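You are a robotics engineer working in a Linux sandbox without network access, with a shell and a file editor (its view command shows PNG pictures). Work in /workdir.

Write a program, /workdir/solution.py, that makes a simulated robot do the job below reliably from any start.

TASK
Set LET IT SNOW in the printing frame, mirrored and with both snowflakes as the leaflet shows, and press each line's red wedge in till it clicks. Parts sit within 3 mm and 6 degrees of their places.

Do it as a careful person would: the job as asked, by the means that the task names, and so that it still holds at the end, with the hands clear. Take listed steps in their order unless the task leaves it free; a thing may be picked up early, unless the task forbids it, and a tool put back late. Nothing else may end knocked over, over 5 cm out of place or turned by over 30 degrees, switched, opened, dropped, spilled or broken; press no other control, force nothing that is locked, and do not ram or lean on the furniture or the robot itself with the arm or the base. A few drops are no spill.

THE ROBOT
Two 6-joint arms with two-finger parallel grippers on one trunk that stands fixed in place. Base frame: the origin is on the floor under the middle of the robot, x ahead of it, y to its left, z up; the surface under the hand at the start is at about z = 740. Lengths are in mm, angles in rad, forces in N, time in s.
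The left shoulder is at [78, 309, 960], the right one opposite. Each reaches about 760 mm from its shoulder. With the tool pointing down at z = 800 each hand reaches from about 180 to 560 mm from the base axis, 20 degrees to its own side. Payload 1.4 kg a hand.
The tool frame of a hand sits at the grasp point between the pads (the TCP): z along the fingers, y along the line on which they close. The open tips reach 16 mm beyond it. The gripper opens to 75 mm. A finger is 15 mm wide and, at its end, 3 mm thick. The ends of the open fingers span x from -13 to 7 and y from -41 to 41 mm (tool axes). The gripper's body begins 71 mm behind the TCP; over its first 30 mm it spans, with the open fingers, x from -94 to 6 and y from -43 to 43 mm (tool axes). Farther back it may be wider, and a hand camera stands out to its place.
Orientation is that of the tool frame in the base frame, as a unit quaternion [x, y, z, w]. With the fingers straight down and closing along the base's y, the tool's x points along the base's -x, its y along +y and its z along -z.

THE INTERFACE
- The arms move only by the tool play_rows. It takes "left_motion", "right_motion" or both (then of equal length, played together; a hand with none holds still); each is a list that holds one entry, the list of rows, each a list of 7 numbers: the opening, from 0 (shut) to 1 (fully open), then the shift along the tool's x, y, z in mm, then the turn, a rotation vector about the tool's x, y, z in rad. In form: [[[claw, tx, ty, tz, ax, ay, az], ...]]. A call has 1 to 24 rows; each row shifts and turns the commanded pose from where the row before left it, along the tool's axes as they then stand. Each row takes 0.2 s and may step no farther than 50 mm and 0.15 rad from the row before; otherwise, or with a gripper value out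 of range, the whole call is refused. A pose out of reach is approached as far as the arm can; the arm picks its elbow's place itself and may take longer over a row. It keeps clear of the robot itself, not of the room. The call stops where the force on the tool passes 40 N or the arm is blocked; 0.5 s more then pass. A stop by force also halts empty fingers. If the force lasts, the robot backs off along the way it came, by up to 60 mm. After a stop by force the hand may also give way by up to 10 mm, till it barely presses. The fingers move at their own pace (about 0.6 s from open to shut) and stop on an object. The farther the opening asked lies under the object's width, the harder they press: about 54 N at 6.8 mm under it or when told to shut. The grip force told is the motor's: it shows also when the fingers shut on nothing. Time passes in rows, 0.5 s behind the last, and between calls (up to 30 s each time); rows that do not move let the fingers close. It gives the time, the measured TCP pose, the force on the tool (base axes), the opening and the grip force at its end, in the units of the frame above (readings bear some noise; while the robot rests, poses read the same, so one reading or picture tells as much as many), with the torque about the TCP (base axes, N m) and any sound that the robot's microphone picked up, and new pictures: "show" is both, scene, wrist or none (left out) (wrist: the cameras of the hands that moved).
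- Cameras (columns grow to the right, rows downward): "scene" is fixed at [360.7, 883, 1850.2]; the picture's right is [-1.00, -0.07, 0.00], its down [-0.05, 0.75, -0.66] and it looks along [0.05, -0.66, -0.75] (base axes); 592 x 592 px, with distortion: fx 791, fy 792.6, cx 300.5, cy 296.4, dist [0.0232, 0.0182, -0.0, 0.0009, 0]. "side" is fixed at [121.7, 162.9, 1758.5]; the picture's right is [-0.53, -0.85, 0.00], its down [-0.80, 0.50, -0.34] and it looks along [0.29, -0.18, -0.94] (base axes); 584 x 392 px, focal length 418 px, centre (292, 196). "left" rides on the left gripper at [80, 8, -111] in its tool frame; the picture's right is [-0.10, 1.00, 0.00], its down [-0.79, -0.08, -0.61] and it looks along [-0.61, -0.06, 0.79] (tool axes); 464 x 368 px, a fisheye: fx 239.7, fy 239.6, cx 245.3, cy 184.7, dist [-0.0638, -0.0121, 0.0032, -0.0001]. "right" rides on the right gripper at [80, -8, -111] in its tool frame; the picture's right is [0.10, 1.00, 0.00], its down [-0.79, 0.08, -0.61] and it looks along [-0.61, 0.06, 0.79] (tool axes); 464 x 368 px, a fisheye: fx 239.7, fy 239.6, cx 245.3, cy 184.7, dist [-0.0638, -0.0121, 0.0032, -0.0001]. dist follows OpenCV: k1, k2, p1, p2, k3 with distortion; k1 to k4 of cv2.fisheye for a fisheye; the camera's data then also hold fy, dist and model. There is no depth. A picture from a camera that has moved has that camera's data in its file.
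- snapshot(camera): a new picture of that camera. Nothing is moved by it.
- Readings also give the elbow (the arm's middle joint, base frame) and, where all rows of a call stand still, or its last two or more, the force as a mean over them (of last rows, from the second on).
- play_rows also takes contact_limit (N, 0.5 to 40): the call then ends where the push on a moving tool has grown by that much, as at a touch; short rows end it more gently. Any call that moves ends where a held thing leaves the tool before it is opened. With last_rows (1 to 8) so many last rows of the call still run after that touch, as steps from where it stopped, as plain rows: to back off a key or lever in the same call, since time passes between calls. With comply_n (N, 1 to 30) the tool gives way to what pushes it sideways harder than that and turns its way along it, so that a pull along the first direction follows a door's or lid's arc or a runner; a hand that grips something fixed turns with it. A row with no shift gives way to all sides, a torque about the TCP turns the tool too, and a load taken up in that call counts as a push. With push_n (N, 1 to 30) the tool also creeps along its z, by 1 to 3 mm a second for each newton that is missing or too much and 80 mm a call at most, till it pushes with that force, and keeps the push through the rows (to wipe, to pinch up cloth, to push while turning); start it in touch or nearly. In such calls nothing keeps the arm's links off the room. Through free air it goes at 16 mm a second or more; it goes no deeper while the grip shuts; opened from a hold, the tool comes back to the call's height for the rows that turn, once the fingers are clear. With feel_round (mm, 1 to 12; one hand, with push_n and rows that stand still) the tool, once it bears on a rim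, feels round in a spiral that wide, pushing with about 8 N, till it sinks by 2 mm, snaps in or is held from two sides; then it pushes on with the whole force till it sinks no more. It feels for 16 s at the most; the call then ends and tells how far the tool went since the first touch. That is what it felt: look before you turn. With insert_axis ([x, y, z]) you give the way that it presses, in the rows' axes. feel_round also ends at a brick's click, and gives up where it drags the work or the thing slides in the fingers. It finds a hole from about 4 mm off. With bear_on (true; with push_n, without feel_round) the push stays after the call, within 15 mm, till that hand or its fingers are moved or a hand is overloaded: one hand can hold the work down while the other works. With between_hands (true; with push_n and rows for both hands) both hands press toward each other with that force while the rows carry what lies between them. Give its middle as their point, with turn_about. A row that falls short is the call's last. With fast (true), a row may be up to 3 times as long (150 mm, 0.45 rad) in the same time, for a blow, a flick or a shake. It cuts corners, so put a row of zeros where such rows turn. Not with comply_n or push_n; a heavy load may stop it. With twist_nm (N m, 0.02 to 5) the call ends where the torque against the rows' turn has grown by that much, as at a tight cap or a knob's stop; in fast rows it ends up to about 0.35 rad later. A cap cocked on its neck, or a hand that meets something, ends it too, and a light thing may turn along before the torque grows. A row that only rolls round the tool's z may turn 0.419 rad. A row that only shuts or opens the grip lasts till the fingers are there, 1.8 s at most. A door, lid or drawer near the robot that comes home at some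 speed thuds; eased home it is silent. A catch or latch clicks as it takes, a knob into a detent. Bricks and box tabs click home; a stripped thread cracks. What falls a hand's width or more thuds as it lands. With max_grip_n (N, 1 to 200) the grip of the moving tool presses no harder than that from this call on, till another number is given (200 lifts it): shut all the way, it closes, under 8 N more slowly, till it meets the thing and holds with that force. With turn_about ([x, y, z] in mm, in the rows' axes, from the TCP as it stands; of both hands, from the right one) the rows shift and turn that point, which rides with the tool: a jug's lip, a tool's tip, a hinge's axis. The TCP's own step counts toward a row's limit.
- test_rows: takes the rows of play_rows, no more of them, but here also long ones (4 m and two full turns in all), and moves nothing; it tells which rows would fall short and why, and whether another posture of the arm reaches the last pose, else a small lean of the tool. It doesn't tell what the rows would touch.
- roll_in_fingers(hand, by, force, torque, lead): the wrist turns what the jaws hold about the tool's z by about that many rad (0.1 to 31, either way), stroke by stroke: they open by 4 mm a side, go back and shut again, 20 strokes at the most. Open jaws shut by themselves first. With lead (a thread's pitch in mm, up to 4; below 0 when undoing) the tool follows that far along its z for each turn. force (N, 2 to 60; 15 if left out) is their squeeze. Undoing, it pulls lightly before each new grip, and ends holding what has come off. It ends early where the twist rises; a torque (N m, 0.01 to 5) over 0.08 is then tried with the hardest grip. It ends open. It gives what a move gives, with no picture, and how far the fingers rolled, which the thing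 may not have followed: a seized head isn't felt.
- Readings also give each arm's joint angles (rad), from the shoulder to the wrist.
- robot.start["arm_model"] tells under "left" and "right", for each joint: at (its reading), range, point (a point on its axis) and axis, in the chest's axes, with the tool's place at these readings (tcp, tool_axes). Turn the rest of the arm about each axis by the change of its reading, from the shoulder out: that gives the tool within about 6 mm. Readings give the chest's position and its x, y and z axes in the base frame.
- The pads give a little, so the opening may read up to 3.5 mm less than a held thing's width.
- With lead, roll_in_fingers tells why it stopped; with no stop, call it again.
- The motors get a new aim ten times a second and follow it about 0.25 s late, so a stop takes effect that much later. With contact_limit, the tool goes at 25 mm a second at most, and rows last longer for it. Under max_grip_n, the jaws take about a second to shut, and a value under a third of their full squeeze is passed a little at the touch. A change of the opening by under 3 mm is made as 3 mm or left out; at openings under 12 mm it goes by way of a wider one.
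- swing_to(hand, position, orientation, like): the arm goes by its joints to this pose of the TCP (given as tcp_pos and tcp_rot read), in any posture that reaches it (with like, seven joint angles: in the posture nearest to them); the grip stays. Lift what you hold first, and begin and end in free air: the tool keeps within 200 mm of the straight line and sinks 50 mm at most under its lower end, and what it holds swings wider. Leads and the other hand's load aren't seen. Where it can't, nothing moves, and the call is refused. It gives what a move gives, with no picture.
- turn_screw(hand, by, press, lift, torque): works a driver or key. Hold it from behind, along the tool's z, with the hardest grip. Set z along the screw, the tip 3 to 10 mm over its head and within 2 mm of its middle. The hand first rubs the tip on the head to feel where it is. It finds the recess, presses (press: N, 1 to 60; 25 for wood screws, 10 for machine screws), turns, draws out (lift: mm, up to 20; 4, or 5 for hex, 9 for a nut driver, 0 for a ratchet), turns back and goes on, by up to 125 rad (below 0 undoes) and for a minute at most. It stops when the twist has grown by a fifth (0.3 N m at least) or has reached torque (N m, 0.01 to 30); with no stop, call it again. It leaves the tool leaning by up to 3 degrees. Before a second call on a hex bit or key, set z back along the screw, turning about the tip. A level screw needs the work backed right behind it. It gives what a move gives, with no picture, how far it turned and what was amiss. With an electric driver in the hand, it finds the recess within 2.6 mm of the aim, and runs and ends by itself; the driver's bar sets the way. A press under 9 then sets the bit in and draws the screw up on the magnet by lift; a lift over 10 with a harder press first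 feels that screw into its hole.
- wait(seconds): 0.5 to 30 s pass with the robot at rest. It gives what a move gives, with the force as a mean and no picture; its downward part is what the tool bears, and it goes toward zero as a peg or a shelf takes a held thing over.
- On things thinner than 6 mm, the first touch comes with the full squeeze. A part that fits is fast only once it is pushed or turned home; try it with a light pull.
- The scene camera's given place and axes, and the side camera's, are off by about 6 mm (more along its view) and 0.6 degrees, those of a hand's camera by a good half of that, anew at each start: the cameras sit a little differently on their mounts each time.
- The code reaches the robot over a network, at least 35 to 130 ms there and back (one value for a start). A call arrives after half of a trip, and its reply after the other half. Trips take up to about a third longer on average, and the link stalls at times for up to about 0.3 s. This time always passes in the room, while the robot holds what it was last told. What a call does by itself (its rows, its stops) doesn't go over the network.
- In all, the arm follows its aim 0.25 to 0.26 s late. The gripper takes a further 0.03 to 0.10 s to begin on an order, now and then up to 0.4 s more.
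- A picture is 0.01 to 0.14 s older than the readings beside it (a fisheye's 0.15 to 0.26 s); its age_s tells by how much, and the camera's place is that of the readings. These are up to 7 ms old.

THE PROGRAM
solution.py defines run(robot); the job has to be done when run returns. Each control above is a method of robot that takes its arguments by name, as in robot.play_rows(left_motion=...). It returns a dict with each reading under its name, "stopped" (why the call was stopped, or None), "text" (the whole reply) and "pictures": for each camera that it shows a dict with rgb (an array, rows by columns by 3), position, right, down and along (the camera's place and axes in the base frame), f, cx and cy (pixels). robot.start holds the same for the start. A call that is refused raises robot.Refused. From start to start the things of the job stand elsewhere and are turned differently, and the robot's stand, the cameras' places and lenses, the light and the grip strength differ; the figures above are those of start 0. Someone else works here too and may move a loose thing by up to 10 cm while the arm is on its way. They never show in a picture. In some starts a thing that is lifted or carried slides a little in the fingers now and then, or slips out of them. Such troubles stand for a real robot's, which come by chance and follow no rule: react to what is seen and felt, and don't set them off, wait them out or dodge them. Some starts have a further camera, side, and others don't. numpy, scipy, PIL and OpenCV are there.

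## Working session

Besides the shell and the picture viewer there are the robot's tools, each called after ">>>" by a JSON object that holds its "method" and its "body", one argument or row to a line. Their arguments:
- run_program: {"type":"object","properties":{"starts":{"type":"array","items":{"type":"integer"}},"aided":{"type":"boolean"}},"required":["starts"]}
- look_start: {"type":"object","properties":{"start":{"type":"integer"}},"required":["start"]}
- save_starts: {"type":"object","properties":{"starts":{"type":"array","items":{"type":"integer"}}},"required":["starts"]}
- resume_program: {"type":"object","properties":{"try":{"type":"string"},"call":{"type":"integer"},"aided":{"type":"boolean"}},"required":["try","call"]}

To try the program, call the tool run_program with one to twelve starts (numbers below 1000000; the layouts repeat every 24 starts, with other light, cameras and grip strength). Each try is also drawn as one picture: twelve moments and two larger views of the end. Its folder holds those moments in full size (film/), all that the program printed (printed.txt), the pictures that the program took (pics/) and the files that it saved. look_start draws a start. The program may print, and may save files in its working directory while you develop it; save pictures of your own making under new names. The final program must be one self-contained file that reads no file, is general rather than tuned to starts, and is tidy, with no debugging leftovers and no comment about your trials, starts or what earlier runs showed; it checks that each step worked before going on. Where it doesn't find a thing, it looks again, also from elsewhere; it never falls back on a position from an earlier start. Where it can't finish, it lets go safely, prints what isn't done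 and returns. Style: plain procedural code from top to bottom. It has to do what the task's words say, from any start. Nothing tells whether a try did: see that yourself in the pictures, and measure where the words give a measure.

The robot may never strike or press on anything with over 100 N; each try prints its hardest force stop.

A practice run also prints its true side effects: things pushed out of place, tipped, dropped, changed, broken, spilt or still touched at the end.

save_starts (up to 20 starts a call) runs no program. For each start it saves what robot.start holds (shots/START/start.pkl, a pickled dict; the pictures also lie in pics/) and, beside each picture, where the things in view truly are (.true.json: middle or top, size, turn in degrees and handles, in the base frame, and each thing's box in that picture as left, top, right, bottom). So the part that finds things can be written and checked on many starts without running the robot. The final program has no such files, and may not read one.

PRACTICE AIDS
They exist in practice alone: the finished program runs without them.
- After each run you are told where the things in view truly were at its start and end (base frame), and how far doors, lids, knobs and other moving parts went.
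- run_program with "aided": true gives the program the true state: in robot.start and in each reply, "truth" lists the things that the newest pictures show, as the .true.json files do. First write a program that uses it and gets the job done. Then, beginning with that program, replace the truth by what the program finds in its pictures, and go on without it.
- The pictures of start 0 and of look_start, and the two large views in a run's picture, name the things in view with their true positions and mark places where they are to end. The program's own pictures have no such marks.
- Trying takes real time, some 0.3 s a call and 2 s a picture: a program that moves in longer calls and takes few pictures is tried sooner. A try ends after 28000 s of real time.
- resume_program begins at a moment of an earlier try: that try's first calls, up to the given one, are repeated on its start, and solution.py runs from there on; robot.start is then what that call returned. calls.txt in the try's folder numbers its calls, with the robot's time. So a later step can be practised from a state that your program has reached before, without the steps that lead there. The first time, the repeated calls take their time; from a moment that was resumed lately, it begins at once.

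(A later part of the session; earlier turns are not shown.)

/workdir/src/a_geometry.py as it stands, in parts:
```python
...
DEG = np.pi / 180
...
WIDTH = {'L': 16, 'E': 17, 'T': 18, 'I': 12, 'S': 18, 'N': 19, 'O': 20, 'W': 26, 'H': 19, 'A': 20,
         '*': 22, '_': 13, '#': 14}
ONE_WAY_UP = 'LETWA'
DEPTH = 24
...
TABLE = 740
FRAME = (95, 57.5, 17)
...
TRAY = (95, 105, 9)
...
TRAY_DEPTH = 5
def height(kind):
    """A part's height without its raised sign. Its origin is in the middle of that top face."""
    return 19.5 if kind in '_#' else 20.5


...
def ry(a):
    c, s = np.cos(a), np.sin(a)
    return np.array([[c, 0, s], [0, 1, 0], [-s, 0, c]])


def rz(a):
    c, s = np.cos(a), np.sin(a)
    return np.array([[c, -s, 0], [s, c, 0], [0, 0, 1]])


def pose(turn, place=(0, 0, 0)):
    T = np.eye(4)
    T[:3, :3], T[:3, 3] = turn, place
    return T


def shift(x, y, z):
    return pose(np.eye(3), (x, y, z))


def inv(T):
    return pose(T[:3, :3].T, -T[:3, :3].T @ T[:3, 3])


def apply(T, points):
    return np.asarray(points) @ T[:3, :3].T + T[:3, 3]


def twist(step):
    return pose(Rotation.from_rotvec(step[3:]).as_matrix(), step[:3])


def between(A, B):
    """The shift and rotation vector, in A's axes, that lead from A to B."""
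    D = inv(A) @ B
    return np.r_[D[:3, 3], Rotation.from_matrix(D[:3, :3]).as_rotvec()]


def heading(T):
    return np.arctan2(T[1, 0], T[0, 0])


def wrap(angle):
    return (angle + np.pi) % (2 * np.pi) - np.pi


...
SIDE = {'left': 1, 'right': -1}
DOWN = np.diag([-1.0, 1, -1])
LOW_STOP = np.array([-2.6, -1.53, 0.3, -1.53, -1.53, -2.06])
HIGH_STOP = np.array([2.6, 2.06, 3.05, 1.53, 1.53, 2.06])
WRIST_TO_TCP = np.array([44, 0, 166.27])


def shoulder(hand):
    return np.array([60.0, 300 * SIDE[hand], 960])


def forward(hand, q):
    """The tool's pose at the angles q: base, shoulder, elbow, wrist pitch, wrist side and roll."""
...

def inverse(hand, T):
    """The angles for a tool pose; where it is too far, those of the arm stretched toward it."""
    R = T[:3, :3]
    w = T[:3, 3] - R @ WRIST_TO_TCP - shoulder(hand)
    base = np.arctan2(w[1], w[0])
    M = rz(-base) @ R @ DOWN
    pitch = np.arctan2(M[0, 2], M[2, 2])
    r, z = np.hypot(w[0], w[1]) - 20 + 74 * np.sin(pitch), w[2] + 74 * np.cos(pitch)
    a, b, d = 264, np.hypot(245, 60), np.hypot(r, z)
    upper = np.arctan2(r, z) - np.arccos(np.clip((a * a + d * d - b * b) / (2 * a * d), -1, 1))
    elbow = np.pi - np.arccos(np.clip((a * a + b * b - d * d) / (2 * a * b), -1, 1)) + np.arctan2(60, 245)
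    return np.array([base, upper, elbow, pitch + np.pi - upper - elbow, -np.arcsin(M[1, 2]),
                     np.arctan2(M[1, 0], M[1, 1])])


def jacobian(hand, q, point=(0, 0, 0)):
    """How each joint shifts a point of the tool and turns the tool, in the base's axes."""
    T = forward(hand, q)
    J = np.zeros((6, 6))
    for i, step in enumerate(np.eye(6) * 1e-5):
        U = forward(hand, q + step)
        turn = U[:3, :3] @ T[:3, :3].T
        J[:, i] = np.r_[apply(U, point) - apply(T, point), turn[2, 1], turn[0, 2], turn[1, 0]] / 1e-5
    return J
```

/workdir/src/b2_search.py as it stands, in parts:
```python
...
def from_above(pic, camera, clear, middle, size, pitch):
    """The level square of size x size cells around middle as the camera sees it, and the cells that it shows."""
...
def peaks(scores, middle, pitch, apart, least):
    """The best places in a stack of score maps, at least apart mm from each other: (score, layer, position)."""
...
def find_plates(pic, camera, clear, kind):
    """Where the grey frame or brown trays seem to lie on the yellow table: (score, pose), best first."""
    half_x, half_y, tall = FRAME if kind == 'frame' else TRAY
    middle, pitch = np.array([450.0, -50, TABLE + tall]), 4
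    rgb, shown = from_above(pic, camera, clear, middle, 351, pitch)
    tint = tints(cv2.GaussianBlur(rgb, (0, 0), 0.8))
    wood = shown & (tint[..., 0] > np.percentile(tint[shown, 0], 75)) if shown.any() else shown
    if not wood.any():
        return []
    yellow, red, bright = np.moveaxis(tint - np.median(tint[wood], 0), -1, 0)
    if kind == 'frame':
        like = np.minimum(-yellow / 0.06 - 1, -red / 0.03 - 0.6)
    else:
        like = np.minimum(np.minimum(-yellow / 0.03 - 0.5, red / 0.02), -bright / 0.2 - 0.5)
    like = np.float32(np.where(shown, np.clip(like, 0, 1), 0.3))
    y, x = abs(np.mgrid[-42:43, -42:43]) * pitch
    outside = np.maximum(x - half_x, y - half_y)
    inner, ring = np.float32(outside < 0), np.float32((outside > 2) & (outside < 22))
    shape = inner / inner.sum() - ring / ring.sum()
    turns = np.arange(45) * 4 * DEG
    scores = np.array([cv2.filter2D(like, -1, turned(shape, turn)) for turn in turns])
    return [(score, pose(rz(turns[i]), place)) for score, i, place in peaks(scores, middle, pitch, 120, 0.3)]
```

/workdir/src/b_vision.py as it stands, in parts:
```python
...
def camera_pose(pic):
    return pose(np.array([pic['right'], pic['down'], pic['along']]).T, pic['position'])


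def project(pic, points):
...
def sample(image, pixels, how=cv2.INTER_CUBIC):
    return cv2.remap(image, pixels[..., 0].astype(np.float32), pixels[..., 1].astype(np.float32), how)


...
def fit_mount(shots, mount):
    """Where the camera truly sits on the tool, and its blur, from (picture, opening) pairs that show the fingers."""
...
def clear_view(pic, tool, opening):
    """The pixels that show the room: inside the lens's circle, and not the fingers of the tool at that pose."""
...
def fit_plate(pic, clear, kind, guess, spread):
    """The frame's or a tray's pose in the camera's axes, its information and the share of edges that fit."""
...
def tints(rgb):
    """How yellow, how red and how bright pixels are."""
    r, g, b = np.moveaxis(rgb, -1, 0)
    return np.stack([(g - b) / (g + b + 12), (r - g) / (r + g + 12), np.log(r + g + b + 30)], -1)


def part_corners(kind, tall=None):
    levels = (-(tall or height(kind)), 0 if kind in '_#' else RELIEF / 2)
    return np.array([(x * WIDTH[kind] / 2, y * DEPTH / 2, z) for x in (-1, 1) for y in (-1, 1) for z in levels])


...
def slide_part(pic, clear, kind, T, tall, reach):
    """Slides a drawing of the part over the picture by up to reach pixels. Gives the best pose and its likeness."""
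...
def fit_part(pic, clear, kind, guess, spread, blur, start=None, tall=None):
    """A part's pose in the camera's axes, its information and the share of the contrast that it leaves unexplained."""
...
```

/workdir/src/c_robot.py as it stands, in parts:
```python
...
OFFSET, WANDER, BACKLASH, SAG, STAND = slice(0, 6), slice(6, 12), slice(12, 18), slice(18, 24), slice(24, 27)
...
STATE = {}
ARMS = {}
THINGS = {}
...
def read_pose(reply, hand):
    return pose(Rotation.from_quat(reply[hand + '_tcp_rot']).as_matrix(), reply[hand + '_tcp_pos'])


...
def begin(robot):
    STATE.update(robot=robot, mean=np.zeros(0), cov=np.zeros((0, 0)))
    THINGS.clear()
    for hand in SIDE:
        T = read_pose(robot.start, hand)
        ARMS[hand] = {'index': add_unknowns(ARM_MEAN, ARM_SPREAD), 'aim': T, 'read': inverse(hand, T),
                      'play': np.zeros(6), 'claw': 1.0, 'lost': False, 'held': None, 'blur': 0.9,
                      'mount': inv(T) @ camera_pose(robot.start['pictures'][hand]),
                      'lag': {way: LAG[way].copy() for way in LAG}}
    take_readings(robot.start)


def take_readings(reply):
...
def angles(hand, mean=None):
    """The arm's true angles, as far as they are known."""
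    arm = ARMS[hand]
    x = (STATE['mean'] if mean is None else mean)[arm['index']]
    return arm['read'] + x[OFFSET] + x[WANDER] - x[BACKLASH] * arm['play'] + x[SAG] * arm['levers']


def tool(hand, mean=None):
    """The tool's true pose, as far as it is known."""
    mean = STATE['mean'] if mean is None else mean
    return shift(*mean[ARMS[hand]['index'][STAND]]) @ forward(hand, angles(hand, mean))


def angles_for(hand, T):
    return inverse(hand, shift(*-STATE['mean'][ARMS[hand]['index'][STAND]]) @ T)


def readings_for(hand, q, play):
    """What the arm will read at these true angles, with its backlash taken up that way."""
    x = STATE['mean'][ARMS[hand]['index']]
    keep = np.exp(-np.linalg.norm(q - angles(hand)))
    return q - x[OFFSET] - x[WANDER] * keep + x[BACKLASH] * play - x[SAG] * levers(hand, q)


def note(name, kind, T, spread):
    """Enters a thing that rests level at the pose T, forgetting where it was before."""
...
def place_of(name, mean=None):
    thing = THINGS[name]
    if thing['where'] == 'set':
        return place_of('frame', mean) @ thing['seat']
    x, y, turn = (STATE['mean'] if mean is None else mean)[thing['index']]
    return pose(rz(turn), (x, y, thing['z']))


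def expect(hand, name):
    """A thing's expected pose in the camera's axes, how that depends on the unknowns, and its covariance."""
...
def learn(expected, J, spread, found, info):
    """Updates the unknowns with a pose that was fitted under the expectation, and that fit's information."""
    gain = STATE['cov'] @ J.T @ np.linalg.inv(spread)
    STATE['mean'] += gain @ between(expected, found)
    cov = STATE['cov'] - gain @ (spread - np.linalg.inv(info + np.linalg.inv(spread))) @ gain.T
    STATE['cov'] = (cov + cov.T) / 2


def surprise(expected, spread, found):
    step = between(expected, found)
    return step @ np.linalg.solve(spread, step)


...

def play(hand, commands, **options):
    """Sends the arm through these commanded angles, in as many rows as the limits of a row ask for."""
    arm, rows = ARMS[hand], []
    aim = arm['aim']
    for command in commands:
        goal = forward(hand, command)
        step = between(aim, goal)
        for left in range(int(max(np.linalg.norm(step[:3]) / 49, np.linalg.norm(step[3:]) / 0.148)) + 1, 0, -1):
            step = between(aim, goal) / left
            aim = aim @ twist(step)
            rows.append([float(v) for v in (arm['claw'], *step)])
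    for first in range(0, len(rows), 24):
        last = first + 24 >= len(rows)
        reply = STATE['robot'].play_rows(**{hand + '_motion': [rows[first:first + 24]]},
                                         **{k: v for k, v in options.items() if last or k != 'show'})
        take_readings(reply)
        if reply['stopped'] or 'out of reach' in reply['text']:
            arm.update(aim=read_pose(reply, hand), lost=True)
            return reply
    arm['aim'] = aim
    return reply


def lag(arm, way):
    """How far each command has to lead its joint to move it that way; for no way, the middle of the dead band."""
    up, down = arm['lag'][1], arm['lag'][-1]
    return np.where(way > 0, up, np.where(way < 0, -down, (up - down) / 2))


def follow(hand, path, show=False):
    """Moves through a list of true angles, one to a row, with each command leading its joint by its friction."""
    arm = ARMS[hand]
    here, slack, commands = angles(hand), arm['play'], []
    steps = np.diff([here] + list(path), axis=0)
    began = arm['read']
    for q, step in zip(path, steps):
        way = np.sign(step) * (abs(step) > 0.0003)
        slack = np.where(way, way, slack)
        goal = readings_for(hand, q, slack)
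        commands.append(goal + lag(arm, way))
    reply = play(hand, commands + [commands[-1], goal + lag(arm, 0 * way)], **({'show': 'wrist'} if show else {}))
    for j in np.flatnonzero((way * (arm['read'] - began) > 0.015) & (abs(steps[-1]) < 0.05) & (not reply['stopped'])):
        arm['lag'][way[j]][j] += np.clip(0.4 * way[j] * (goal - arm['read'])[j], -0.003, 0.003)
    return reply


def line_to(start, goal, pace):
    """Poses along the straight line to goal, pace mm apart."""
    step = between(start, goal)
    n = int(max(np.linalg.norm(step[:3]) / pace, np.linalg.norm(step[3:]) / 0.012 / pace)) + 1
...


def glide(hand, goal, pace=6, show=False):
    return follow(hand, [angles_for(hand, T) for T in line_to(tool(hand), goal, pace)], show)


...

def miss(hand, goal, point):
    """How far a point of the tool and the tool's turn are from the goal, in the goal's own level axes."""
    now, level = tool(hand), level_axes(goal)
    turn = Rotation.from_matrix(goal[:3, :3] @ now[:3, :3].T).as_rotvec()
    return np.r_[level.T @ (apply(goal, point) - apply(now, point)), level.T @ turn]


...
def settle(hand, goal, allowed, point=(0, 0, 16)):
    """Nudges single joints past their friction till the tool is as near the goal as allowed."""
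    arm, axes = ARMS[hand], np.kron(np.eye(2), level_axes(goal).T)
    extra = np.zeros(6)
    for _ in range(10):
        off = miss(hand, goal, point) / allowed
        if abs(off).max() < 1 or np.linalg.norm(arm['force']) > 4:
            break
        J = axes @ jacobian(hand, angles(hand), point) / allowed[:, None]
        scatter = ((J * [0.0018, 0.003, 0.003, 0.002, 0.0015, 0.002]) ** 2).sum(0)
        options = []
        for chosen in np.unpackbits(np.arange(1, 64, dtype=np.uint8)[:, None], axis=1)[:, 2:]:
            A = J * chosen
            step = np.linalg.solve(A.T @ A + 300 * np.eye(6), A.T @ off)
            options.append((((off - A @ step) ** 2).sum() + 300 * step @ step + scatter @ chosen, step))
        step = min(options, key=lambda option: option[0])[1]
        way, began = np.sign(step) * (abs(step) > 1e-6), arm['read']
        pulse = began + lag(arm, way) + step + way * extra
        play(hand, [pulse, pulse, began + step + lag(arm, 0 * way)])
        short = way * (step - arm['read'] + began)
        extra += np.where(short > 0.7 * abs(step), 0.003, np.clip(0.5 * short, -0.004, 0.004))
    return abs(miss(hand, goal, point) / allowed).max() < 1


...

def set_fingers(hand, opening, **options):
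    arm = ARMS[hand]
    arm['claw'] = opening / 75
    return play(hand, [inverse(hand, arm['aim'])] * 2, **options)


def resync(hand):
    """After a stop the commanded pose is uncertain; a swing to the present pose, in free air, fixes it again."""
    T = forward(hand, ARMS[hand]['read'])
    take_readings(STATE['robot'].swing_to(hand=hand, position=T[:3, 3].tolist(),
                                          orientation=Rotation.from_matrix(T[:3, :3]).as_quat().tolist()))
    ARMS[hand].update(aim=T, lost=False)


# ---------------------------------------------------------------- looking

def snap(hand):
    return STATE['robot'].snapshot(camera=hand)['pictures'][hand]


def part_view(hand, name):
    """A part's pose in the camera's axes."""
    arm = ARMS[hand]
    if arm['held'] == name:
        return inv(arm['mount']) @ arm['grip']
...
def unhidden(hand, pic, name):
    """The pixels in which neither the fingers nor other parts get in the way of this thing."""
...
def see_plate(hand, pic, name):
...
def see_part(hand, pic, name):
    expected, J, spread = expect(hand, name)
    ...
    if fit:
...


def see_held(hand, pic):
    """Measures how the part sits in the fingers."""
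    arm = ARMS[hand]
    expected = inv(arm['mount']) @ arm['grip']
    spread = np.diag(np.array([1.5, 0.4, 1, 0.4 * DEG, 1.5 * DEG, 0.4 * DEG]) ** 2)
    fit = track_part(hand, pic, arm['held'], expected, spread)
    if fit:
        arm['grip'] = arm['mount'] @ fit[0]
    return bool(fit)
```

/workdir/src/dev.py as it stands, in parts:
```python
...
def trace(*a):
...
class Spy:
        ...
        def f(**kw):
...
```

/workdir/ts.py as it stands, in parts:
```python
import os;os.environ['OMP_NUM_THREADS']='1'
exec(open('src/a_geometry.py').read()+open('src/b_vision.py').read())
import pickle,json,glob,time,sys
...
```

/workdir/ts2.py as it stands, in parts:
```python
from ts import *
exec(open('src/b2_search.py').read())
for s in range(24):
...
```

```bash
cd /workdir && python - <<'E'
s=open('src/b2_search.py').read()
s=s.replace("like = np.minimum(np.minimum(-yellow / 0.03 - 0.5, red / 0.02), -bright / 0.2 - 0.5)","like = (red - 0.6 * yellow) / 0.025 - 0.6")
s=s.replace("yellow, red, bright = np.moveaxis","yellow, red, _ = np.moveaxis")
open('src/b2_search.py','w').write(s)
E
python ts2.py | cut -c1-210
```

```text
 0 | s f0.86(6,1) f0.65X f0.45X t0.79(12) t0.78(5) t0.44X | l f0.52X f0.51X f0.47(44,9) t0.60(54) t0.41X t0.36(18) | r f0.54X f0.52X f0.44(27,-3) t0.72(21) t0.68(46)
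 1 | s f0.87(9,0) f0.55X f0.52X t0.85(10) t0.79(13) t0.61X | l f0.80(25,4) f0.42X f0.39X t0.46X t0.44(48) | r f0.52(9,4) f0.48X f0.40X t0.61X t0.61(12) t0.45(6)
 2 | s f0.87(5,1) f0.46X f0.45X t0.88(8) t0.82(7) t0.36X | l f0.71(11,1) f0.60X f0.50X t0.71(10) t0.56(15) | r f0.81(23,1) f0.48X f0.46X t0.77(9) t0.62(26)
 3 | s f0.86(12,1) f0.68X f0.48X t0.78(16) t0.73(12) t0.55X | l f0.77X f0.67X t0.67(28) t0.31X | r f0.69(20,9) f0.33X t0.68(23) t0.51(12)
 4 | s f0.86(25,-1) f0.68X f0.46X t0.84(23) t0.65(29) | l f0.52X f0.47X f0.35X t0.47X | r f0.85(12,-5) f0.49X f0.40X t0.82(11)
 5 | s f0.87(8,2) f0.44X f0.44X t0.85(5) t0.78(13) t0.43X | l f0.59X f0.56(32,6) f0.47X t0.58(12) t0.52(47) | r f0.57(6,6) f0.52X f0.44X t0.71(38) t0.67(19)
 6 | s f0.78(4,1) f0.55X f0.53X t0.84(6) t0.78(12) t0.34X | l f0.79(16,1) f0.59X f0.33X t0.73(18) t0.65(37) | r f0.83(8,-3) f0.42X f0.31X t0.78(9) t0.49(25)
 7 | s f0.85(13,0) f0.66X f0.48X t0.81(7) t0.63(11) | l f0.79(11,0) f0.39X f0.34X t0.72(24) t0.68(10) | r f0.81(8,-4) f0.53X f0.35X t0.80(3) t0.62(14)
 8 | s f0.82X f0.66X f0.53X t0.86(11) t0.85(8) | l f0.72(43,0) f0.42X f0.38X t0.56(57) t0.47X t0.44(27) | r f0.45X f0.43X f0.41X t0.76(32) t0.59X t0.50(23)
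 9 | s f0.87(13,0) f0.52X f0.48X t0.83(8) t0.73(22) t0.45X | l f0.78(19,0) f0.52X f0.52X t0.61(30) t0.55(44) t0.42X | r f0.82(19,-4) f0.53X f0.44X t0.71(31) t0.53(24) t0.34X
10 | s f0.77(17,-1) f0.51X f0.40X t0.86(11) t0.75(21) | l f0.68(56,3) f0.54X f0.50X t0.58X t0.43(41) t0.32X | r f0.58(28,3) f0.50X f0.46X t0.65(9) t0.62X
11 | s f0.82(26,-1) f0.64X f0.55X t0.78(12) t0.61(31) t0.48X | l f0.48(39,-5) f0.39X f0.37X t0.58(35) | r f0.85(23,-1) f0.47X f0.47X t0.74(13) t0.33(42)
12 | s f0.63X f0.48X f0.47X t0.84(6) t0.66(2) | l f0.57(9,-5) f0.54X f0.49X t0.70(14) t0.65(7) t0.38X | r f0.65(36,3) f0.47X f0.42X t0.75(17) t0.63X
13 | s f0.86(7,0) f0.55X f0.49X t0.84(10) t0.75(14) t0.58X | l f0.55(37,4) f0.45X f0.37X t0.40X | r f0.84(11,-4) f0.45X f0.42X t0.78(14)
14 | s f0.88(2,-1) f0.69X f0.49X t0.85(0) t0.79(4) t0.57X | l f0.83(16,3) f0.49X f0.47X t0.52(4) t0.49X | r f0.82(2,-5) f0.35X f0.30X t0.83(12) t0.63(16)
15 | s f0.87(12,-1) f0.56X f0.55X t0.86(11) t0.71(9) t0.63X | l f0.73(53,-5) f0.51X f0.40X t0.55X t0.39X t0.35(52) | r f0.50X f0.47(5,-5) f0.44X t0.64(16) t0.58(46) t0.48X
16 | s f0.87(16,0) f0.50X f0.50X t0.86(18) t0.86(21) t0.31X | l f0.62(8,-4) f0.57X f0.50X t0.62(4) t0.51(20) t0.30X | r f0.61X f0.47X f0.44X t0.78(22) t0.77(10) t0.40X
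17 | s f0.87(13,0) f0.44X f0.43X t0.83(8) t0.72(15) | l f0.83(13,0) f0.66X f0.51X t0.71(13) t0.67(19) | r f0.81(13,-4) f0.43X f0.36X t0.81(7) t0.37(51)
18 | s f0.72(10,-6) f0.49X f0.44X t0.85(13) t0.70(17) t0.63X | l f0.82(9,2) f0.60X f0.44X t0.78(10) t0.78(16) | r f0.74(6,6) f0.56X f0.50X t0.78(10) t0.59(4)
19 | s f0.85(22,1) f0.58X f0.47X t0.84(16) t0.76(35) | l f0.72(10,1) f0.58X f0.38X t0.77(8) t0.58(22) | r f0.70(15,-3) f0.51X f0.38X t0.74(13) t0.70(33)
20 | s f0.87(7,1) f0.68X f0.44X t0.82(6) t0.74(3) t0.47X | l f0.77(31,5) f0.52X f0.44X t0.63(15) t0.50(48) | r f0.77(30,5) f0.59X f0.46X t0.76(45) t0.76(12)
21 | s f0.87(11,0) f0.67X f0.52X t0.81(9) t0.61(10) | l f0.82(12,4) f0.60X f0.40X t0.84(19) t0.65(17) | r f0.74(12,-4) f0.49X f0.43X t0.84(9) t0.51(32)
22 | s f0.85(3,2) f0.58X f0.55X t0.81(4) t0.78(2) t0.63X | l f0.47X f0.35X f0.32X t0.55(35) t0.53X | r f0.61X f0.39X f0.33X t0.70X t0.62(40) t0.40(50)
23 | s f0.86(6,3) f0.66X f0.44X t0.86(4) t0.81(12) t0.45X | l f0.81(8,-1) f0.67X f0.47X t0.64(4) | r f0.88(15,-1) f0.43X f0.39X t0.76(17) t0.54(16)
```

```bash
cd /workdir && cp -r src src_old1 && python - <<'E'
import re
s=open('src/a_geometry.py').read()
a=s.index('def inverse(');b=s.index('def jacobian(')
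s=s[:a]+'''def inverse(hand, T):
    """The angles for a tool pose, or for an array of them; for one too far, those of the arm stretched toward it."""
    x, y, z = np.moveaxis(T[..., :3, 3] - T[..., :3, :3] @ WRIST_TO_TCP - shoulder(hand), -1, 0)
    base = np.arctan2(y, x)
    M = np.moveaxis(T[..., :3, :3] @ DOWN, (-2, -1), (0, 1))
    ahead, across = np.cos(base) * M[0] + np.sin(base) * M[1], np.cos(base) * M[1] - np.sin(base) * M[0]
    pitch = np.arctan2(ahead[2], M[2, 2])
    r, z = np.hypot(x, y) - 20 + 74 * np.sin(pitch), z + 74 * np.cos(pitch)
    a, b, d = 264, np.hypot(245, 60), np.hypot(r, z)
    upper = np.arctan2(r, z) - np.arccos(np.clip((a * a + d * d - b * b) / (2 * a * d), -1, 1))
    elbow = np.pi - np.arccos(np.clip((a * a + b * b - d * d) / (2 * a * b), -1, 1)) + np.arctan2(60, 245)
    return np.stack([base, upper, elbow, pitch + np.pi - upper - elbow, -np.arcsin(across[2]),
                     np.arctan2(across[0], across[1])], -1)


'''+s[b:]
s=s.replace('''def inv(T):''','''def raised(T, z):
    return shift(0, 0, z) @ T


def inv(T):''')
open('src/a_geometry.py','w').write(s)

s=open('src/b2_search.py').read().lstrip('\n')
s+='''


def find_spots(pic, camera, clear, middle):
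    """The places within 200 mm of middle at which something of a part's size stands out from what it rests on."""
    middle, pitch = np.array([middle[0], middle[1], TABLE + 16]), 2
    rgb, shown = from_above(pic, camera, clear, middle, 201, pitch)
    tint, seen = tints(cv2.GaussianBlur(rgb, (0, 0), 0.6)) * np.float32([7, 9, 2.5]), np.float32(shown)[..., None]
    filling = cv2.GaussianBlur(tint * seen, (0, 0), 10) / (cv2.GaussianBlur(seen, (0, 0), 10)[..., None] + 1e-6)
    tint = np.where(shown[..., None], tint, filling) - np.median(tint[shown], 0) if shown.any() else 0 * tint
    usual = (np.float32(cv2.medianBlur(np.uint8(np.clip(128 + 40 * tint, 0, 255)), 27)) - 128) / 40
    odd = np.clip(2 * np.linalg.norm(tint - usual, axis=2) - 0.4, 0, 1) * shown
    radius = np.hypot(*np.mgrid[-16:17, -16:17]) * pitch
    inner, ring = np.float32(radius < 11), np.float32((radius > 25) & (radius < 32))
    scores = cv2.filter2D(odd, -1, inner / inner.sum() - ring / ring.sum())
    return [place for _, _, place in peaks(scores[None], middle, pitch, 30, 0.3)]


def identify(pic, camera, clear, foot, blur):
    """What stands on the point foot: (unexplained share, kind, pose in the camera's axes), best first."""
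    tries = []
    for kind in WIDTH:
        for turn in np.arange(0, 360 if kind in ONE_WAY_UP else 180, 12) * DEG:
            guess = inv(camera) @ pose(rz(turn), foot + [0, 0, height(kind)])
            T, likeness = slide_part(pic, clear, kind, guess, height(kind), 8)
            tries.append((likeness, kind, turn, T))
    spread = np.diag(np.array([4, 4, 1.5, 2 * DEG, 2 * DEG, 8 * DEG]) ** 2)
    tried, found = [], []
    for likeness, kind, turn, T in sorted(tries, key=lambda t: -t[0]):
        if likeness < 0.45 or len(tried) == 7:
            break
        if not any(kind == k and abs(wrap(turn - t)) < 0.5 for k, t in tried):
            tried.append((kind, turn))
            fit = fit_part(pic, clear, kind, T, spread, blur)
            if fit:
                found.append((fit[2], kind, fit[0], likeness))
    return sorted(found, key=lambda f: f[0])
'''
open('src/b2_search.py','w').write('\n\n'+s)

s=open('src/c_robot.py').read()
a=s.index('def play(');b=s.index('def lag(')
s=s[:a]+'''def rows_through(arm, commands, longest):
    """The rows that lead through these commanded poses, none more than so many times a row's limit."""
    aim, rows = arm['aim'], []
    for goal in commands:
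        step = between(aim, goal)
        size = max(np.linalg.norm(step[:3]) / 49, np.linalg.norm(step[3:]) / 0.148) / longest
        for left in range(int(size) + 1, 0, -1):
            step = between(aim, goal) / left
            aim = aim @ twist(step)
            rows.append([float(v) for v in (arm['claw'], *step)])
    return rows


def play(hand, commands, **options):
    """Sends the arm through these commanded angles. Raises InterruptedError if the robot stops short of them."""
    arm = ARMS[hand]
    goals = [forward(hand, np.clip(q, LOW_STOP, HIGH_STOP)) for q in commands]
    rows = rows_through(arm, goals, 1)
    for first in range(0, len(rows), 24):
        reply = STATE['robot'].play_rows(**{hand + '_motion': [rows[first:first + 24]]}, **options)
        take_readings(reply)
        STATE['clicks'] += 'click' in reply['text']
        if reply['stopped'] or 'out of reach' in reply['text']:
            arm.update(aim=read_pose(reply, hand), lost=True)
            raise InterruptedError(reply['stopped'] or 'out of reach')
    arm['aim'] = goals[-1]


'''+s[b:]
s=s.replace("STATE.update(robot=robot, mean=np.zeros(0), cov=np.zeros((0, 0)))","STATE.update(robot=robot, mean=np.zeros(0), cov=np.zeros((0, 0)), clicks=0, working=None)")
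s=s.replace("def follow(hand, path, show=False):","def follow(hand, path):")
s=s.replace("""    reply = play(hand, commands + [commands[-1], goal + lag(arm, 0 * way)], **({'show': 'wrist'} if show else {}))
    for j in np.flatnonzero((way * (arm['read'] - began) > 0.015) & (abs(steps[-1]) < 0.05) & (not reply['stopped'])):
        arm['lag'][way[j]][j] += np.clip(0.4 * way[j] * (goal - arm['read'])[j], -0.003, 0.003)
    return reply
""","""    play(hand, commands + [commands[-1], goal + lag(arm, 0 * way)])
    for j in np.flatnonzero((way * (arm['read'] - began) > 0.015) & (abs(steps[-1]) < 0.05) & free):
        arm['lag'][way[j]][j] += np.clip(0.4 * way[j] * (goal - arm['read'])[j], -0.003, 0.003)
""").replace("def follow(hand, path):","def follow(hand, path, free=True):")
a=s.index('def glide(');b=s.index('def miss(')
s=s[:a]+'''def glide(hand, goal, pace=6):
    follow(hand, [angles_for(hand, T) for T in line_to(tool(hand), goal, pace)])


def swing_path(hand, start, goal):
    """Angles that carry the tool over a low arc to goal, with the wrist taking the way round that it can."""
    a, b, way = angles_for(hand, start), angles_for(hand, goal), goal[:3, 3] - start[:3, 3]
    n = int(max(np.linalg.norm(way) / 35, abs(b - a).sum() / 0.16)) + 2
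    path = []
    for share in np.sin(np.arange(1, n + 1) / n * np.pi / 2):
        arc = [0, 0, min(n - 2, 12) * np.sin(share * np.pi)]
        path.append(angles_for(hand, pose(forward(hand, a + (b - a) * share)[:3, :3], start[:3, 3] + way * share + arc)))
    return path


def swing(hand, goal):
    if ARMS[hand]['lost']:
        resync(hand)
    follow(hand, swing_path(hand, tool(hand), goal))


def can_go(hand, *goals):
    """Asks the robot whether the arm can swing through these poses without meeting its limits or the robot's body."""
    commands = []
    for start, goal in zip((tool(hand),) + goals, goals):
        path = swing_path(hand, start, goal)
        commands += [forward(hand, readings_for(hand, q, 0)) for q in path[::-(len(path) // 4 + 2)][::-1]]
    reply = STATE['robot'].test_rows(**{hand + '_motion': [rows_through(ARMS[hand], commands, 20)]})
    return not any('fall short' in key for key in reply)


def strain(hand, T):
    """How hard a tool pose, or each of an array, is for an arm: 0 if it is easy, infinite if it is out of range."""
    q = angles_for(hand, T) - STATE['mean'][ARMS[hand]['index'][OFFSET]]
    room = np.minimum(q - LOW_STOP, HIGH_STOP - q)[..., [0, 1, 3, 4, 5]].min(-1)
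    camera = T[..., :3, :] @ np.r_[CAMERA, 1]
    shortfalls = ((1.15 - q[..., 2]) / 0.3, (0.35 - room) / 0.15, (q[..., 2] - 2.5) / 0.2, (200 - camera[..., 0]) / 30,
                  -(T[..., 1, 3] * SIDE[hand] + 100) / 100)
    return np.where((q[..., 2] > 0.55) & (room > 0.06), sum(np.maximum(s, 0) ** 2 for s in shortfalls), np.inf)


'''+s[b:]
s=s.replace("""        step = min(options, key=lambda option: option[0])[1]
""","""        cost, step = min(options, key=lambda option: option[0])
        if cost > off @ off:
            break
""")
s=s.replace('''def set_fingers(hand, opening, **options):
    arm = ARMS[hand]
    arm['claw'] = opening / 75
    return play(hand, [inverse(hand, arm['aim'])] * 2, **options)
''','''def ease(hand):
    """Takes the push off the tool and leaves it where it is."""
    arm = ARMS[hand]
    play(hand, [arm['read'] + lag(arm, np.zeros(6))] * 2)


def set_fingers(hand, opening, **options):
    arm = ARMS[hand]
    arm['claw'] = opening / 75
    play(hand, [inverse(hand, arm['aim'])] * 2, **options)
''')
s=s.replace('''    ARMS[hand].update(aim=T, lost=False)
''','''    ARMS[hand].update(aim=T, lost=False)


def park(hand):
    swing(hand, pose(rz(0.3 * SIDE[hand]) @ DOWN, (300, 390 * SIDE[hand], 900)))


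def take_turn(hand):
    """Parks the other arm, so that this one has the table to itself."""
    if STATE['working'] not in (None, hand):
        park(STATE['working'])
    STATE['working'] = hand
''')
a=s.index('def see_held(')
s=s[:a].rstrip()+'\n'
open('src/c_robot.py','w').write(s)
s=open('src/a_geometry.py').read()
s=s.replace("WRIST_TO_TCP = np.array([44, 0, 166.27])","WRIST_TO_TCP = np.array([44, 0, 166.27])\nCAMERA = np.array([80, 0, -111])")
open('src/a_geometry.py','w').write(s)
E
cat > src/d_find.py <<'E'


# ---------------------------------------------------------------- finding the things

def camera_of(hand):
    return tool(hand) @ ARMS[hand]['mount']


def levelled(T, z):
    return pose(rz(heading(T)), (T[0, 3], T[1, 3], z))


def apart(A, B):
    return np.hypot(*(A[:2, 3] - B[:2, 3]))


def plates():
    return [name for name, thing in THINGS.items() if thing['kind'] in ('frame', 'tray') and thing['where'] == 'loose']


def loose_parts():
    return [name for name, thing in THINGS.items() if thing['kind'] in WIDTH and thing['where'] == 'loose']


def outside(name, points):
    """How far points are outside the outline of the frame, a tray or a part; below zero inside."""
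    kind = THINGS[name]['kind']
    half = FRAME[:2] if kind == 'frame' else TRAY[:2] if kind == 'tray' else (WIDTH[kind] / 2, DEPTH / 2)
    return (abs(apply(inv(place_of(name)), points)[..., :2]) - half).max(-1)


def floor_at(point):
    """The height at which a part stands there."""
    for name in plates():
        if outside(name, point) < 0:
            return TABLE + (FRAME[2] if name == 'frame' else TRAY[2] - TRAY_DEPTH)
    return TABLE


def find_plate(hand, pic, name):
    """Searches a hand's picture for the frame or a tray, up to 160 mm from where it was thought to be."""
    thing, was, camera = THINGS[name], place_of(name), camera_of(hand)
    kind, clear = thing['kind'], unhidden(hand, pic, name)
    doubt = expect(hand, name)[2].diagonal()
    spread = np.diag([64, 64, doubt[2] + 1, doubt[3], doubt[4], 0.005])
    fits = []
    for T in [T for _, T in find_plates(pic, camera, clear, kind) if apart(T, was) < 160][:2]:
        for quarter in range(4):
            guess = T @ pose(rz(quarter * np.pi / 2))
            if quarter % 2 == 0 if kind == 'frame' else abs(wrap(heading(guess) - heading(was))) < np.pi / 2:
                fits.append(fit_plate(pic, clear, kind, inv(camera) @ guess, spread))
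    trace('find', name, [f and round(f[2], 2) for f in fits])
    fit = max(filter(None, fits), key=lambda fit: fit[2], default=None)
    if fit is None or fit[2] < 0.6:
        return False
    expected, J, spread = expect(hand, name)
    if not thing['seen'] or surprise(expected, spread, fit[0]) > 30:
        note(name, kind, levelled(camera @ fit[0], thing['z']), (60, 0.5))
        expected, J, spread = expect(hand, name)
    learn(expected, J, spread, *fit[:2])
    thing['seen'] = True
    return True


def name_part(hand, pic, spot):
    """Reads the part that stands at a spot, and enters it unless it is known so. Gives its name, or None."""
    near = [n for n in loose_parts() if np.hypot(*(place_of(n)[:2, 3] - spot[:2])) < 18]
    foot, camera = np.array([spot[0], spot[1], floor_at(spot)]), camera_of(hand)
    found = identify(pic, camera, unhidden(hand, pic, near[0] if near else None), foot, ARMS[hand]['blur'])
    trace('ident', foot, [(f[1], round(f[0], 2), round(f[3], 2), int(heading(camera @ f[2]) / DEG)) for f in found[:3]])
    if not found or found[0][0] > 0.2:
        return None
    kind, T = found[0][1], camera @ found[0][2]
    for name in near:
        turn = (heading(T) - heading(place_of(name))) * (1 if kind in ONE_WAY_UP else 2)
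        if THINGS[name]['kind'] == kind and abs(wrap(turn)) < 0.4 and see_part(hand, pic, name):
            return name
        THINGS[name]['where'] = 'gone'
    name = kind + str(len(THINGS))
    note(name, kind, levelled(T, foot[2] + height(kind)), (40, 0.4))
    if not see_part(hand, pic, name):
        THINGS[name]['where'] = 'gone'
        return None
    return name


def in_full_view(hand, pic, clear, point):
    corners = apply(inv(camera_of(hand)), point + part_corners('W') + [0, 0, 8])
    return (sample(clear, project(pic, corners)[None], cv2.INTER_NEAREST).mean() > 0.8
            and np.linalg.norm(corners.mean(0)) < 330)


def take_stock(hand, pic, middle, radius):
    """Checks the known parts that the picture shows within radius of middle, and reads those that are new."""
    clear = clear_view(pic, inv(ARMS[hand]['mount']), ARMS[hand]['opening'])
    for name in loose_parts():
        point = place_of(name)[:3, 3] - [0, 0, 8]
        if np.hypot(*(point - middle)[:2]) < radius and in_full_view(hand, pic, unhidden(hand, pic, name), point):
            if not see_part(hand, pic, name):
                THINGS[name]['where'] = 'gone'
    known = [name for name, thing in THINGS.items() if thing['kind'] in WIDTH and thing['where'] in ('loose', 'set')]
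    for spot in find_spots(pic, camera_of(hand), unhidden(hand, pic, None), middle):
        if (np.hypot(*(spot - middle)[:2]) < radius and all(outside(name, spot) > 10 for name in known)
                and in_full_view(hand, pic, clear, spot)):
            name_part(hand, pic, spot)


def look_at(target, around, hands=SIDE):
    """Points a hand's camera at target, as steeply as it can, from that far around. Gives the hand and its picture."""
    options = []
    for hand in hands:
        way = target - shoulder(hand)
        for tilt in np.arange(-0.1, 0.8, 0.1):
            for distance in (235, 270, 310):
                R = rz(np.arctan2(way[1], way[0]) + around) @ ry(-tilt) @ DOWN
                T = pose(R, target - R @ (CAMERA + distance * np.array([-0.33, 0, 0.944])))
                cost = strain(hand, T) + 3 * abs(tilt) + distance / 50 + 0.5 * (hand != STATE['working'])
                if cost < 20 and T[2, 3] > 835:
                    options.append((cost, hand, T))
    for _, hand, T in sorted(options, key=lambda option: option[0])[:8]:
        take_turn(hand)
        if can_go(hand, T):
            ARMS[hand]['claw'] = 0.0 if ARMS[hand]['held'] else 1.0
            swing(hand, T)
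            return hand, snap(hand)
    return None, None


def look_over(name, hands=SIDE):
    """Looks at the frame or a tray from three sides, and at the parts in a tray. Tells whether it was found."""
    found = False
    for around in (0, 0.7, -0.7):
        hand, pic = look_at(place_of(name)[:3, 3], around, hands)
        if hand and (found and see_plate(hand, pic, name) or find_plate(hand, pic, name)):
            found = True
            if name != 'frame':
                take_stock(hand, pic, place_of(name)[:3, 3], 130)
    return found


def look_out():
    """Takes pictures of the whole table from all cameras. Gives each with its camera's pose and its clear pixels."""
    robot, views = STATE['robot'], []
    for hand, arm in ARMS.items():
        take_turn(hand)
        shots, tools = [], []
        for turn in (0.8, 0.4, -0.1):
            R = rz(-SIDE[hand] * turn)
            swing(hand, pose(R @ ry(-0.3) @ DOWN, shoulder(hand) + R @ [310, 0, -30]))
            shots.append((snap(hand), arm['opening']))
            tools.append(tool(hand))
        if 'shots' not in arm:
            arm['shots'] = shots + [(robot.start['pictures'][hand], robot.start[hand + '_width'])]
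            arm['mount'], arm['blur'] = fit_mount(arm['shots'], arm['mount'])
        for (pic, opening), T in zip(shots, tools):
            views.append((pic, T @ arm['mount'], clear_view(pic, inv(arm['mount']), opening)))
        for name in set(robot.start['pictures']) - set(SIDE):
            pic = snap(name)
            views.append((pic, camera_pose(pic), np.ones(pic['rgb'].shape[:2], np.uint8)))
    return views


def likely_plates(views, kind):
    """The places at which most pictures show the frame or a tray, best first."""
    sightings = [(i, score - 0.4, T) for i, view in enumerate(views) for score, T in find_plates(*view, kind)
                 if score > 0.4]
    places = []
    while sightings and len(places) < 4:
        groups = [[s for s in sightings if apart(s[2], T) < 60] for _, _, T in sightings]
        group = max(groups, key=lambda group: sum(s[1] for s in group))
        middle = np.average([s[2][:3, 3] for s in group], 0, [s[1] ** 2 for s in group])
        trace('likely', kind, middle, round(sum(s[1] for s in group), 2), len(group))
        if sum(s[1] for s in group) < 0.5:
            break
        places.append(pose(max(group, key=lambda s: s[1])[2][:3, :3], middle))
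        sightings = [s for s in sightings if apart(s[2], places[-1]) > 130]
    return places


def survey():
    """Finds the frame and both trays with their parts. Tells whether the frame was found."""
    views = look_out()
    for name in plates() + loose_parts():
        THINGS[name]['where'] = 'gone'
    for kind, names in (('frame', ['frame']), ('tray', ['tray 1', 'tray 2'])):
        for T in likely_plates(views, kind):
            if names and all(apart(T, place_of(name)) > 140 for name in plates()):
                note(names[0], kind, T, (30, 0.3))
                THINGS[names[0]]['seen'] = False
                if look_over(names[0]):
                    names.pop(0)
                else:
                    THINGS[names[0]]['where'] = 'gone'
    return 'frame' in plates()
E
cat > src/x_surv.py <<'E'


def run(robot):
    begin(robot)
    survey()
    for n, t in THINGS.items():
        if t['where'] == 'loose': trace('HAVE', n, place_of(n)[:3, 3], int(heading(place_of(n)) / DEG))
    print(sorted(THINGS[n]['kind'] for n in loose_parts()), plates())
E
cat > build.sh <<'E'
cd /workdir && cat src/a_geometry.py src/b_vision.py src/b2_search.py src/c_robot.py src/d_find.py "$@" src/dev.py > solution.py && python -c "import solution"
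E
bash build.sh src/x_surv.py && python - <<'E'
import solution as S, numpy as np
q=np.array([.3,.5,1.4,.9,.2,-1.])
print(S.inverse('left',S.forward('left',q)), S.inverse('left',np.array([[S.forward('left',q)]*2]*3)).shape)
E
grep -n "test_rows\|fall short" runs/*/printed.txt runs/*/trace.txt 2>/dev/null | head -3 | cut -c1-300
```

```text
[ 0.3  0.5  1.4  0.9  0.2 -1. ] (3, 2, 6)
runs/007_start2/printed.txt:12:[200, 300, 800] {'stopped': None, 'text': "left hand would fall short: row 1 (row 1: the arm would meet the robot's body; short by 30.0 mm and 0.035 rad; no clear posture reaches the last pose from here; it does with the tool turned by [-0.262, 0.0, 0.0] rad about the 
```

```bash
cd /workdir && sed -i "s/for name in set(robot.start\['pictures'\]) - set(SIDE):/for name in sorted(set(robot.start['pictures']) - set(SIDE)):/" src/d_find.py && bash build.sh src/x_surv.py
```

```text
(no output)
```

>>> {"method": "run_program", "body": {
  "starts": [12,4]
}}

```text
start 12: the program ran to its end; ended at 155 s after 45 calls; force stops 0; side effects: none; picture: runs/012_start12/film.png
truly, at the start (base frame, mm): printing frame middle [506.0, 14.0, 748.0], turned 105.0 degrees; letter l block middle [467.0, -185.0, 756.0], turned -106.0 degrees; letter e block middle [461.0, 273.0, 756.0], turned 78.0 degrees; letter t block middle [380.0, -280.0, 756.0], turned -102.0 degrees; blank space block middle [388.0, 230.0, 754.0], turned -98.0 degrees; letter i block middle [535.0, 317.0, 756.0], turned -8.0 degrees; letter t block middle [392.0, -225.0, 756.0], turned -100.0 degrees; snowflake block middle [451.0, 218.0, 756.0], turned -102.0 degrees; letter s block middle [517.0, -254.0, 756.0], turned 74.0 degrees; letter n block middle [472.0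, 328.0, 756.0], turned -103.0 degrees; letter o block middle [405.0, -171.0, 756.0], turned -104.0 degrees; letter w block middle [524.0, 262.0, 756.0], turned -10.0 degrees; snowflake block middle [455.0, -240.0, 756.0], turned -100.0 degrees; locking wedge middle [505.0, -308.0, 754.0], turned -103.0 degrees; locking wedge middle [399.0, 285.0, 754.0], turned -101.0 degrees; shallow type tray middle [455.0, -240.0, 744.0], turned -103.0 degrees
truly, at the end (base frame, mm): printing frame middle [506.0, 14.0, 748.0], turned 105.0 degrees; letter l block middle [467.0, -185.0, 756.0], turned -106.0 degrees; letter e block middle [461.0, 273.0, 756.0], turned 78.0 degrees; letter t block middle [380.0, -280.0, 756.0], turned -102.0 degrees; blank space block middle [388.0, 230.0, 754.0], turned -98.0 degrees; letter i block middle [535.0, 317.0, 756.0], turned -8.0 degrees; letter t block middle [392.0, -225.0, 756.0], turned -100.0 degrees; snowflake block middle [451.0, 218.0, 756.0], turned -102.0 degrees; letter s block middle [517.0, -254.0, 756.0], turned 74.0 degrees; letter n block middle [472.0, 328.0, 756.0], turned -103.0 degrees; letter o block middle [405.0, -171.0, 756.0], turned -104.0 degrees; letter w block middle [524.0, 262.0, 756.0], turned -10.0 degrees; snowflake block middle [455.0, -240.0, 756.0], turned -100.0 degrees; locking wedge middle [505.0, -308.0, 754.0], turned -103.0 degrees; locking wedge middle [399.0, 285.0, 754.0], turned -101.0 degrees; shallow type tray middle [461.0, 273.0, 744.0], turned -101.0 degrees
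['#', '#', '*', '*', 'A', 'E', 'H', 'I', 'L', 'L', 'N', 'O', 'S', 'T', 'T', 'T', 'W', '_'] ['frame', 'tray 1', 'tray 2']
calls 45 cpu 109

start 4: the program ran to its end; ended at 140 s after 45 calls; force stops 0; side effects: none; picture: runs/012_start4/film.png
truly, at the start (base frame, mm): printing frame middle [498.0, -335.0, 748.0], turned 33.0 degrees; letter l block middle [328.0, -457.0, 756.0], turned -126.0 degrees; letter e block middle [698.0, -142.0, 756.0], turned 30.0 degrees; letter t block middle [213.0, -516.0, 756.0], turned -123.0 degrees; blank space block middle [616.0, -117.0, 754.0], turned -146.0 degrees; letter i block middle [779.0, -167.0, 756.0], turned -55.0 degrees; letter t block middle [244.0, -469.0, 756.0], turned -121.0 degrees; snowflake block middle [650.0, -172.0, 756.0], turned -150.0 degrees; letter s block middle [351.0, -539.0, 756.0], turned 54.0 degrees; letter n block middle [745.0, -113.0, 756.0], turned -151.0 degrees; letter o block middle [274.0, -422.0, 756.0], turned -124.0 degrees; letter w block middle [731.0, -197.0, 756.0], turned -58.0 degrees; snowflake block middle [297.0, -504.0, 756.0], turned -121.0 degrees; locking wedge middle [320.0, -586.0, 754.0], turned -123.0 degrees; locking wedge middle [664.0, -88.0, 754.0], turned -148.0 degrees; shallow type tray middle [297.0, -504.0, 744.0], turned -123.0 degrees
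truly, at the end (base frame, mm): printing frame middle [498.0, -335.0, 748.0], turned 33.0 degrees; letter l block middle [328.0, -457.0, 756.0], turned -126.0 degrees; letter e block middle [698.0, -142.0, 756.0], turned 30.0 degrees; letter t block middle [213.0, -516.0, 756.0], turned -123.0 degrees; blank space block middle [616.0, -117.0, 754.0], turned -146.0 degrees; letter i block middle [779.0, -167.0, 756.0], turned -55.0 degrees; letter t block middle [244.0, -469.0, 756.0], turned -121.0 degrees; snowflake block middle [650.0, -172.0, 756.0], turned -150.0 degrees; letter s block middle [351.0, -539.0, 756.0], turned 54.0 degrees; letter n block middle [745.0, -113.0, 756.0], turned -151.0 degrees; letter o block middle [274.0, -422.0, 756.0], turned -124.0 degrees; letter w block middle [731.0, -197.0, 756.0], turned -58.0 degrees; snowflake block middle [297.0, -504.0, 756.0], turned -121.0 degrees; locking wedge middle [320.0, -586.0, 754.0], turned -123.0 degrees; locking wedge middle [664.0, -88.0, 754.0], turned -148.0 degrees; shallow type tray middle [297.0, -504.0, 744.0], turned -123.0 degrees
['#', '#', '#', '*', 'A', 'E', 'E', 'H', 'L', 'L', 'N', 'O', 'S', 'T', 'T', 'W', '_', '_'] ['frame', 'tray 1', 'tray 2']
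calls 45 cpu 94
```

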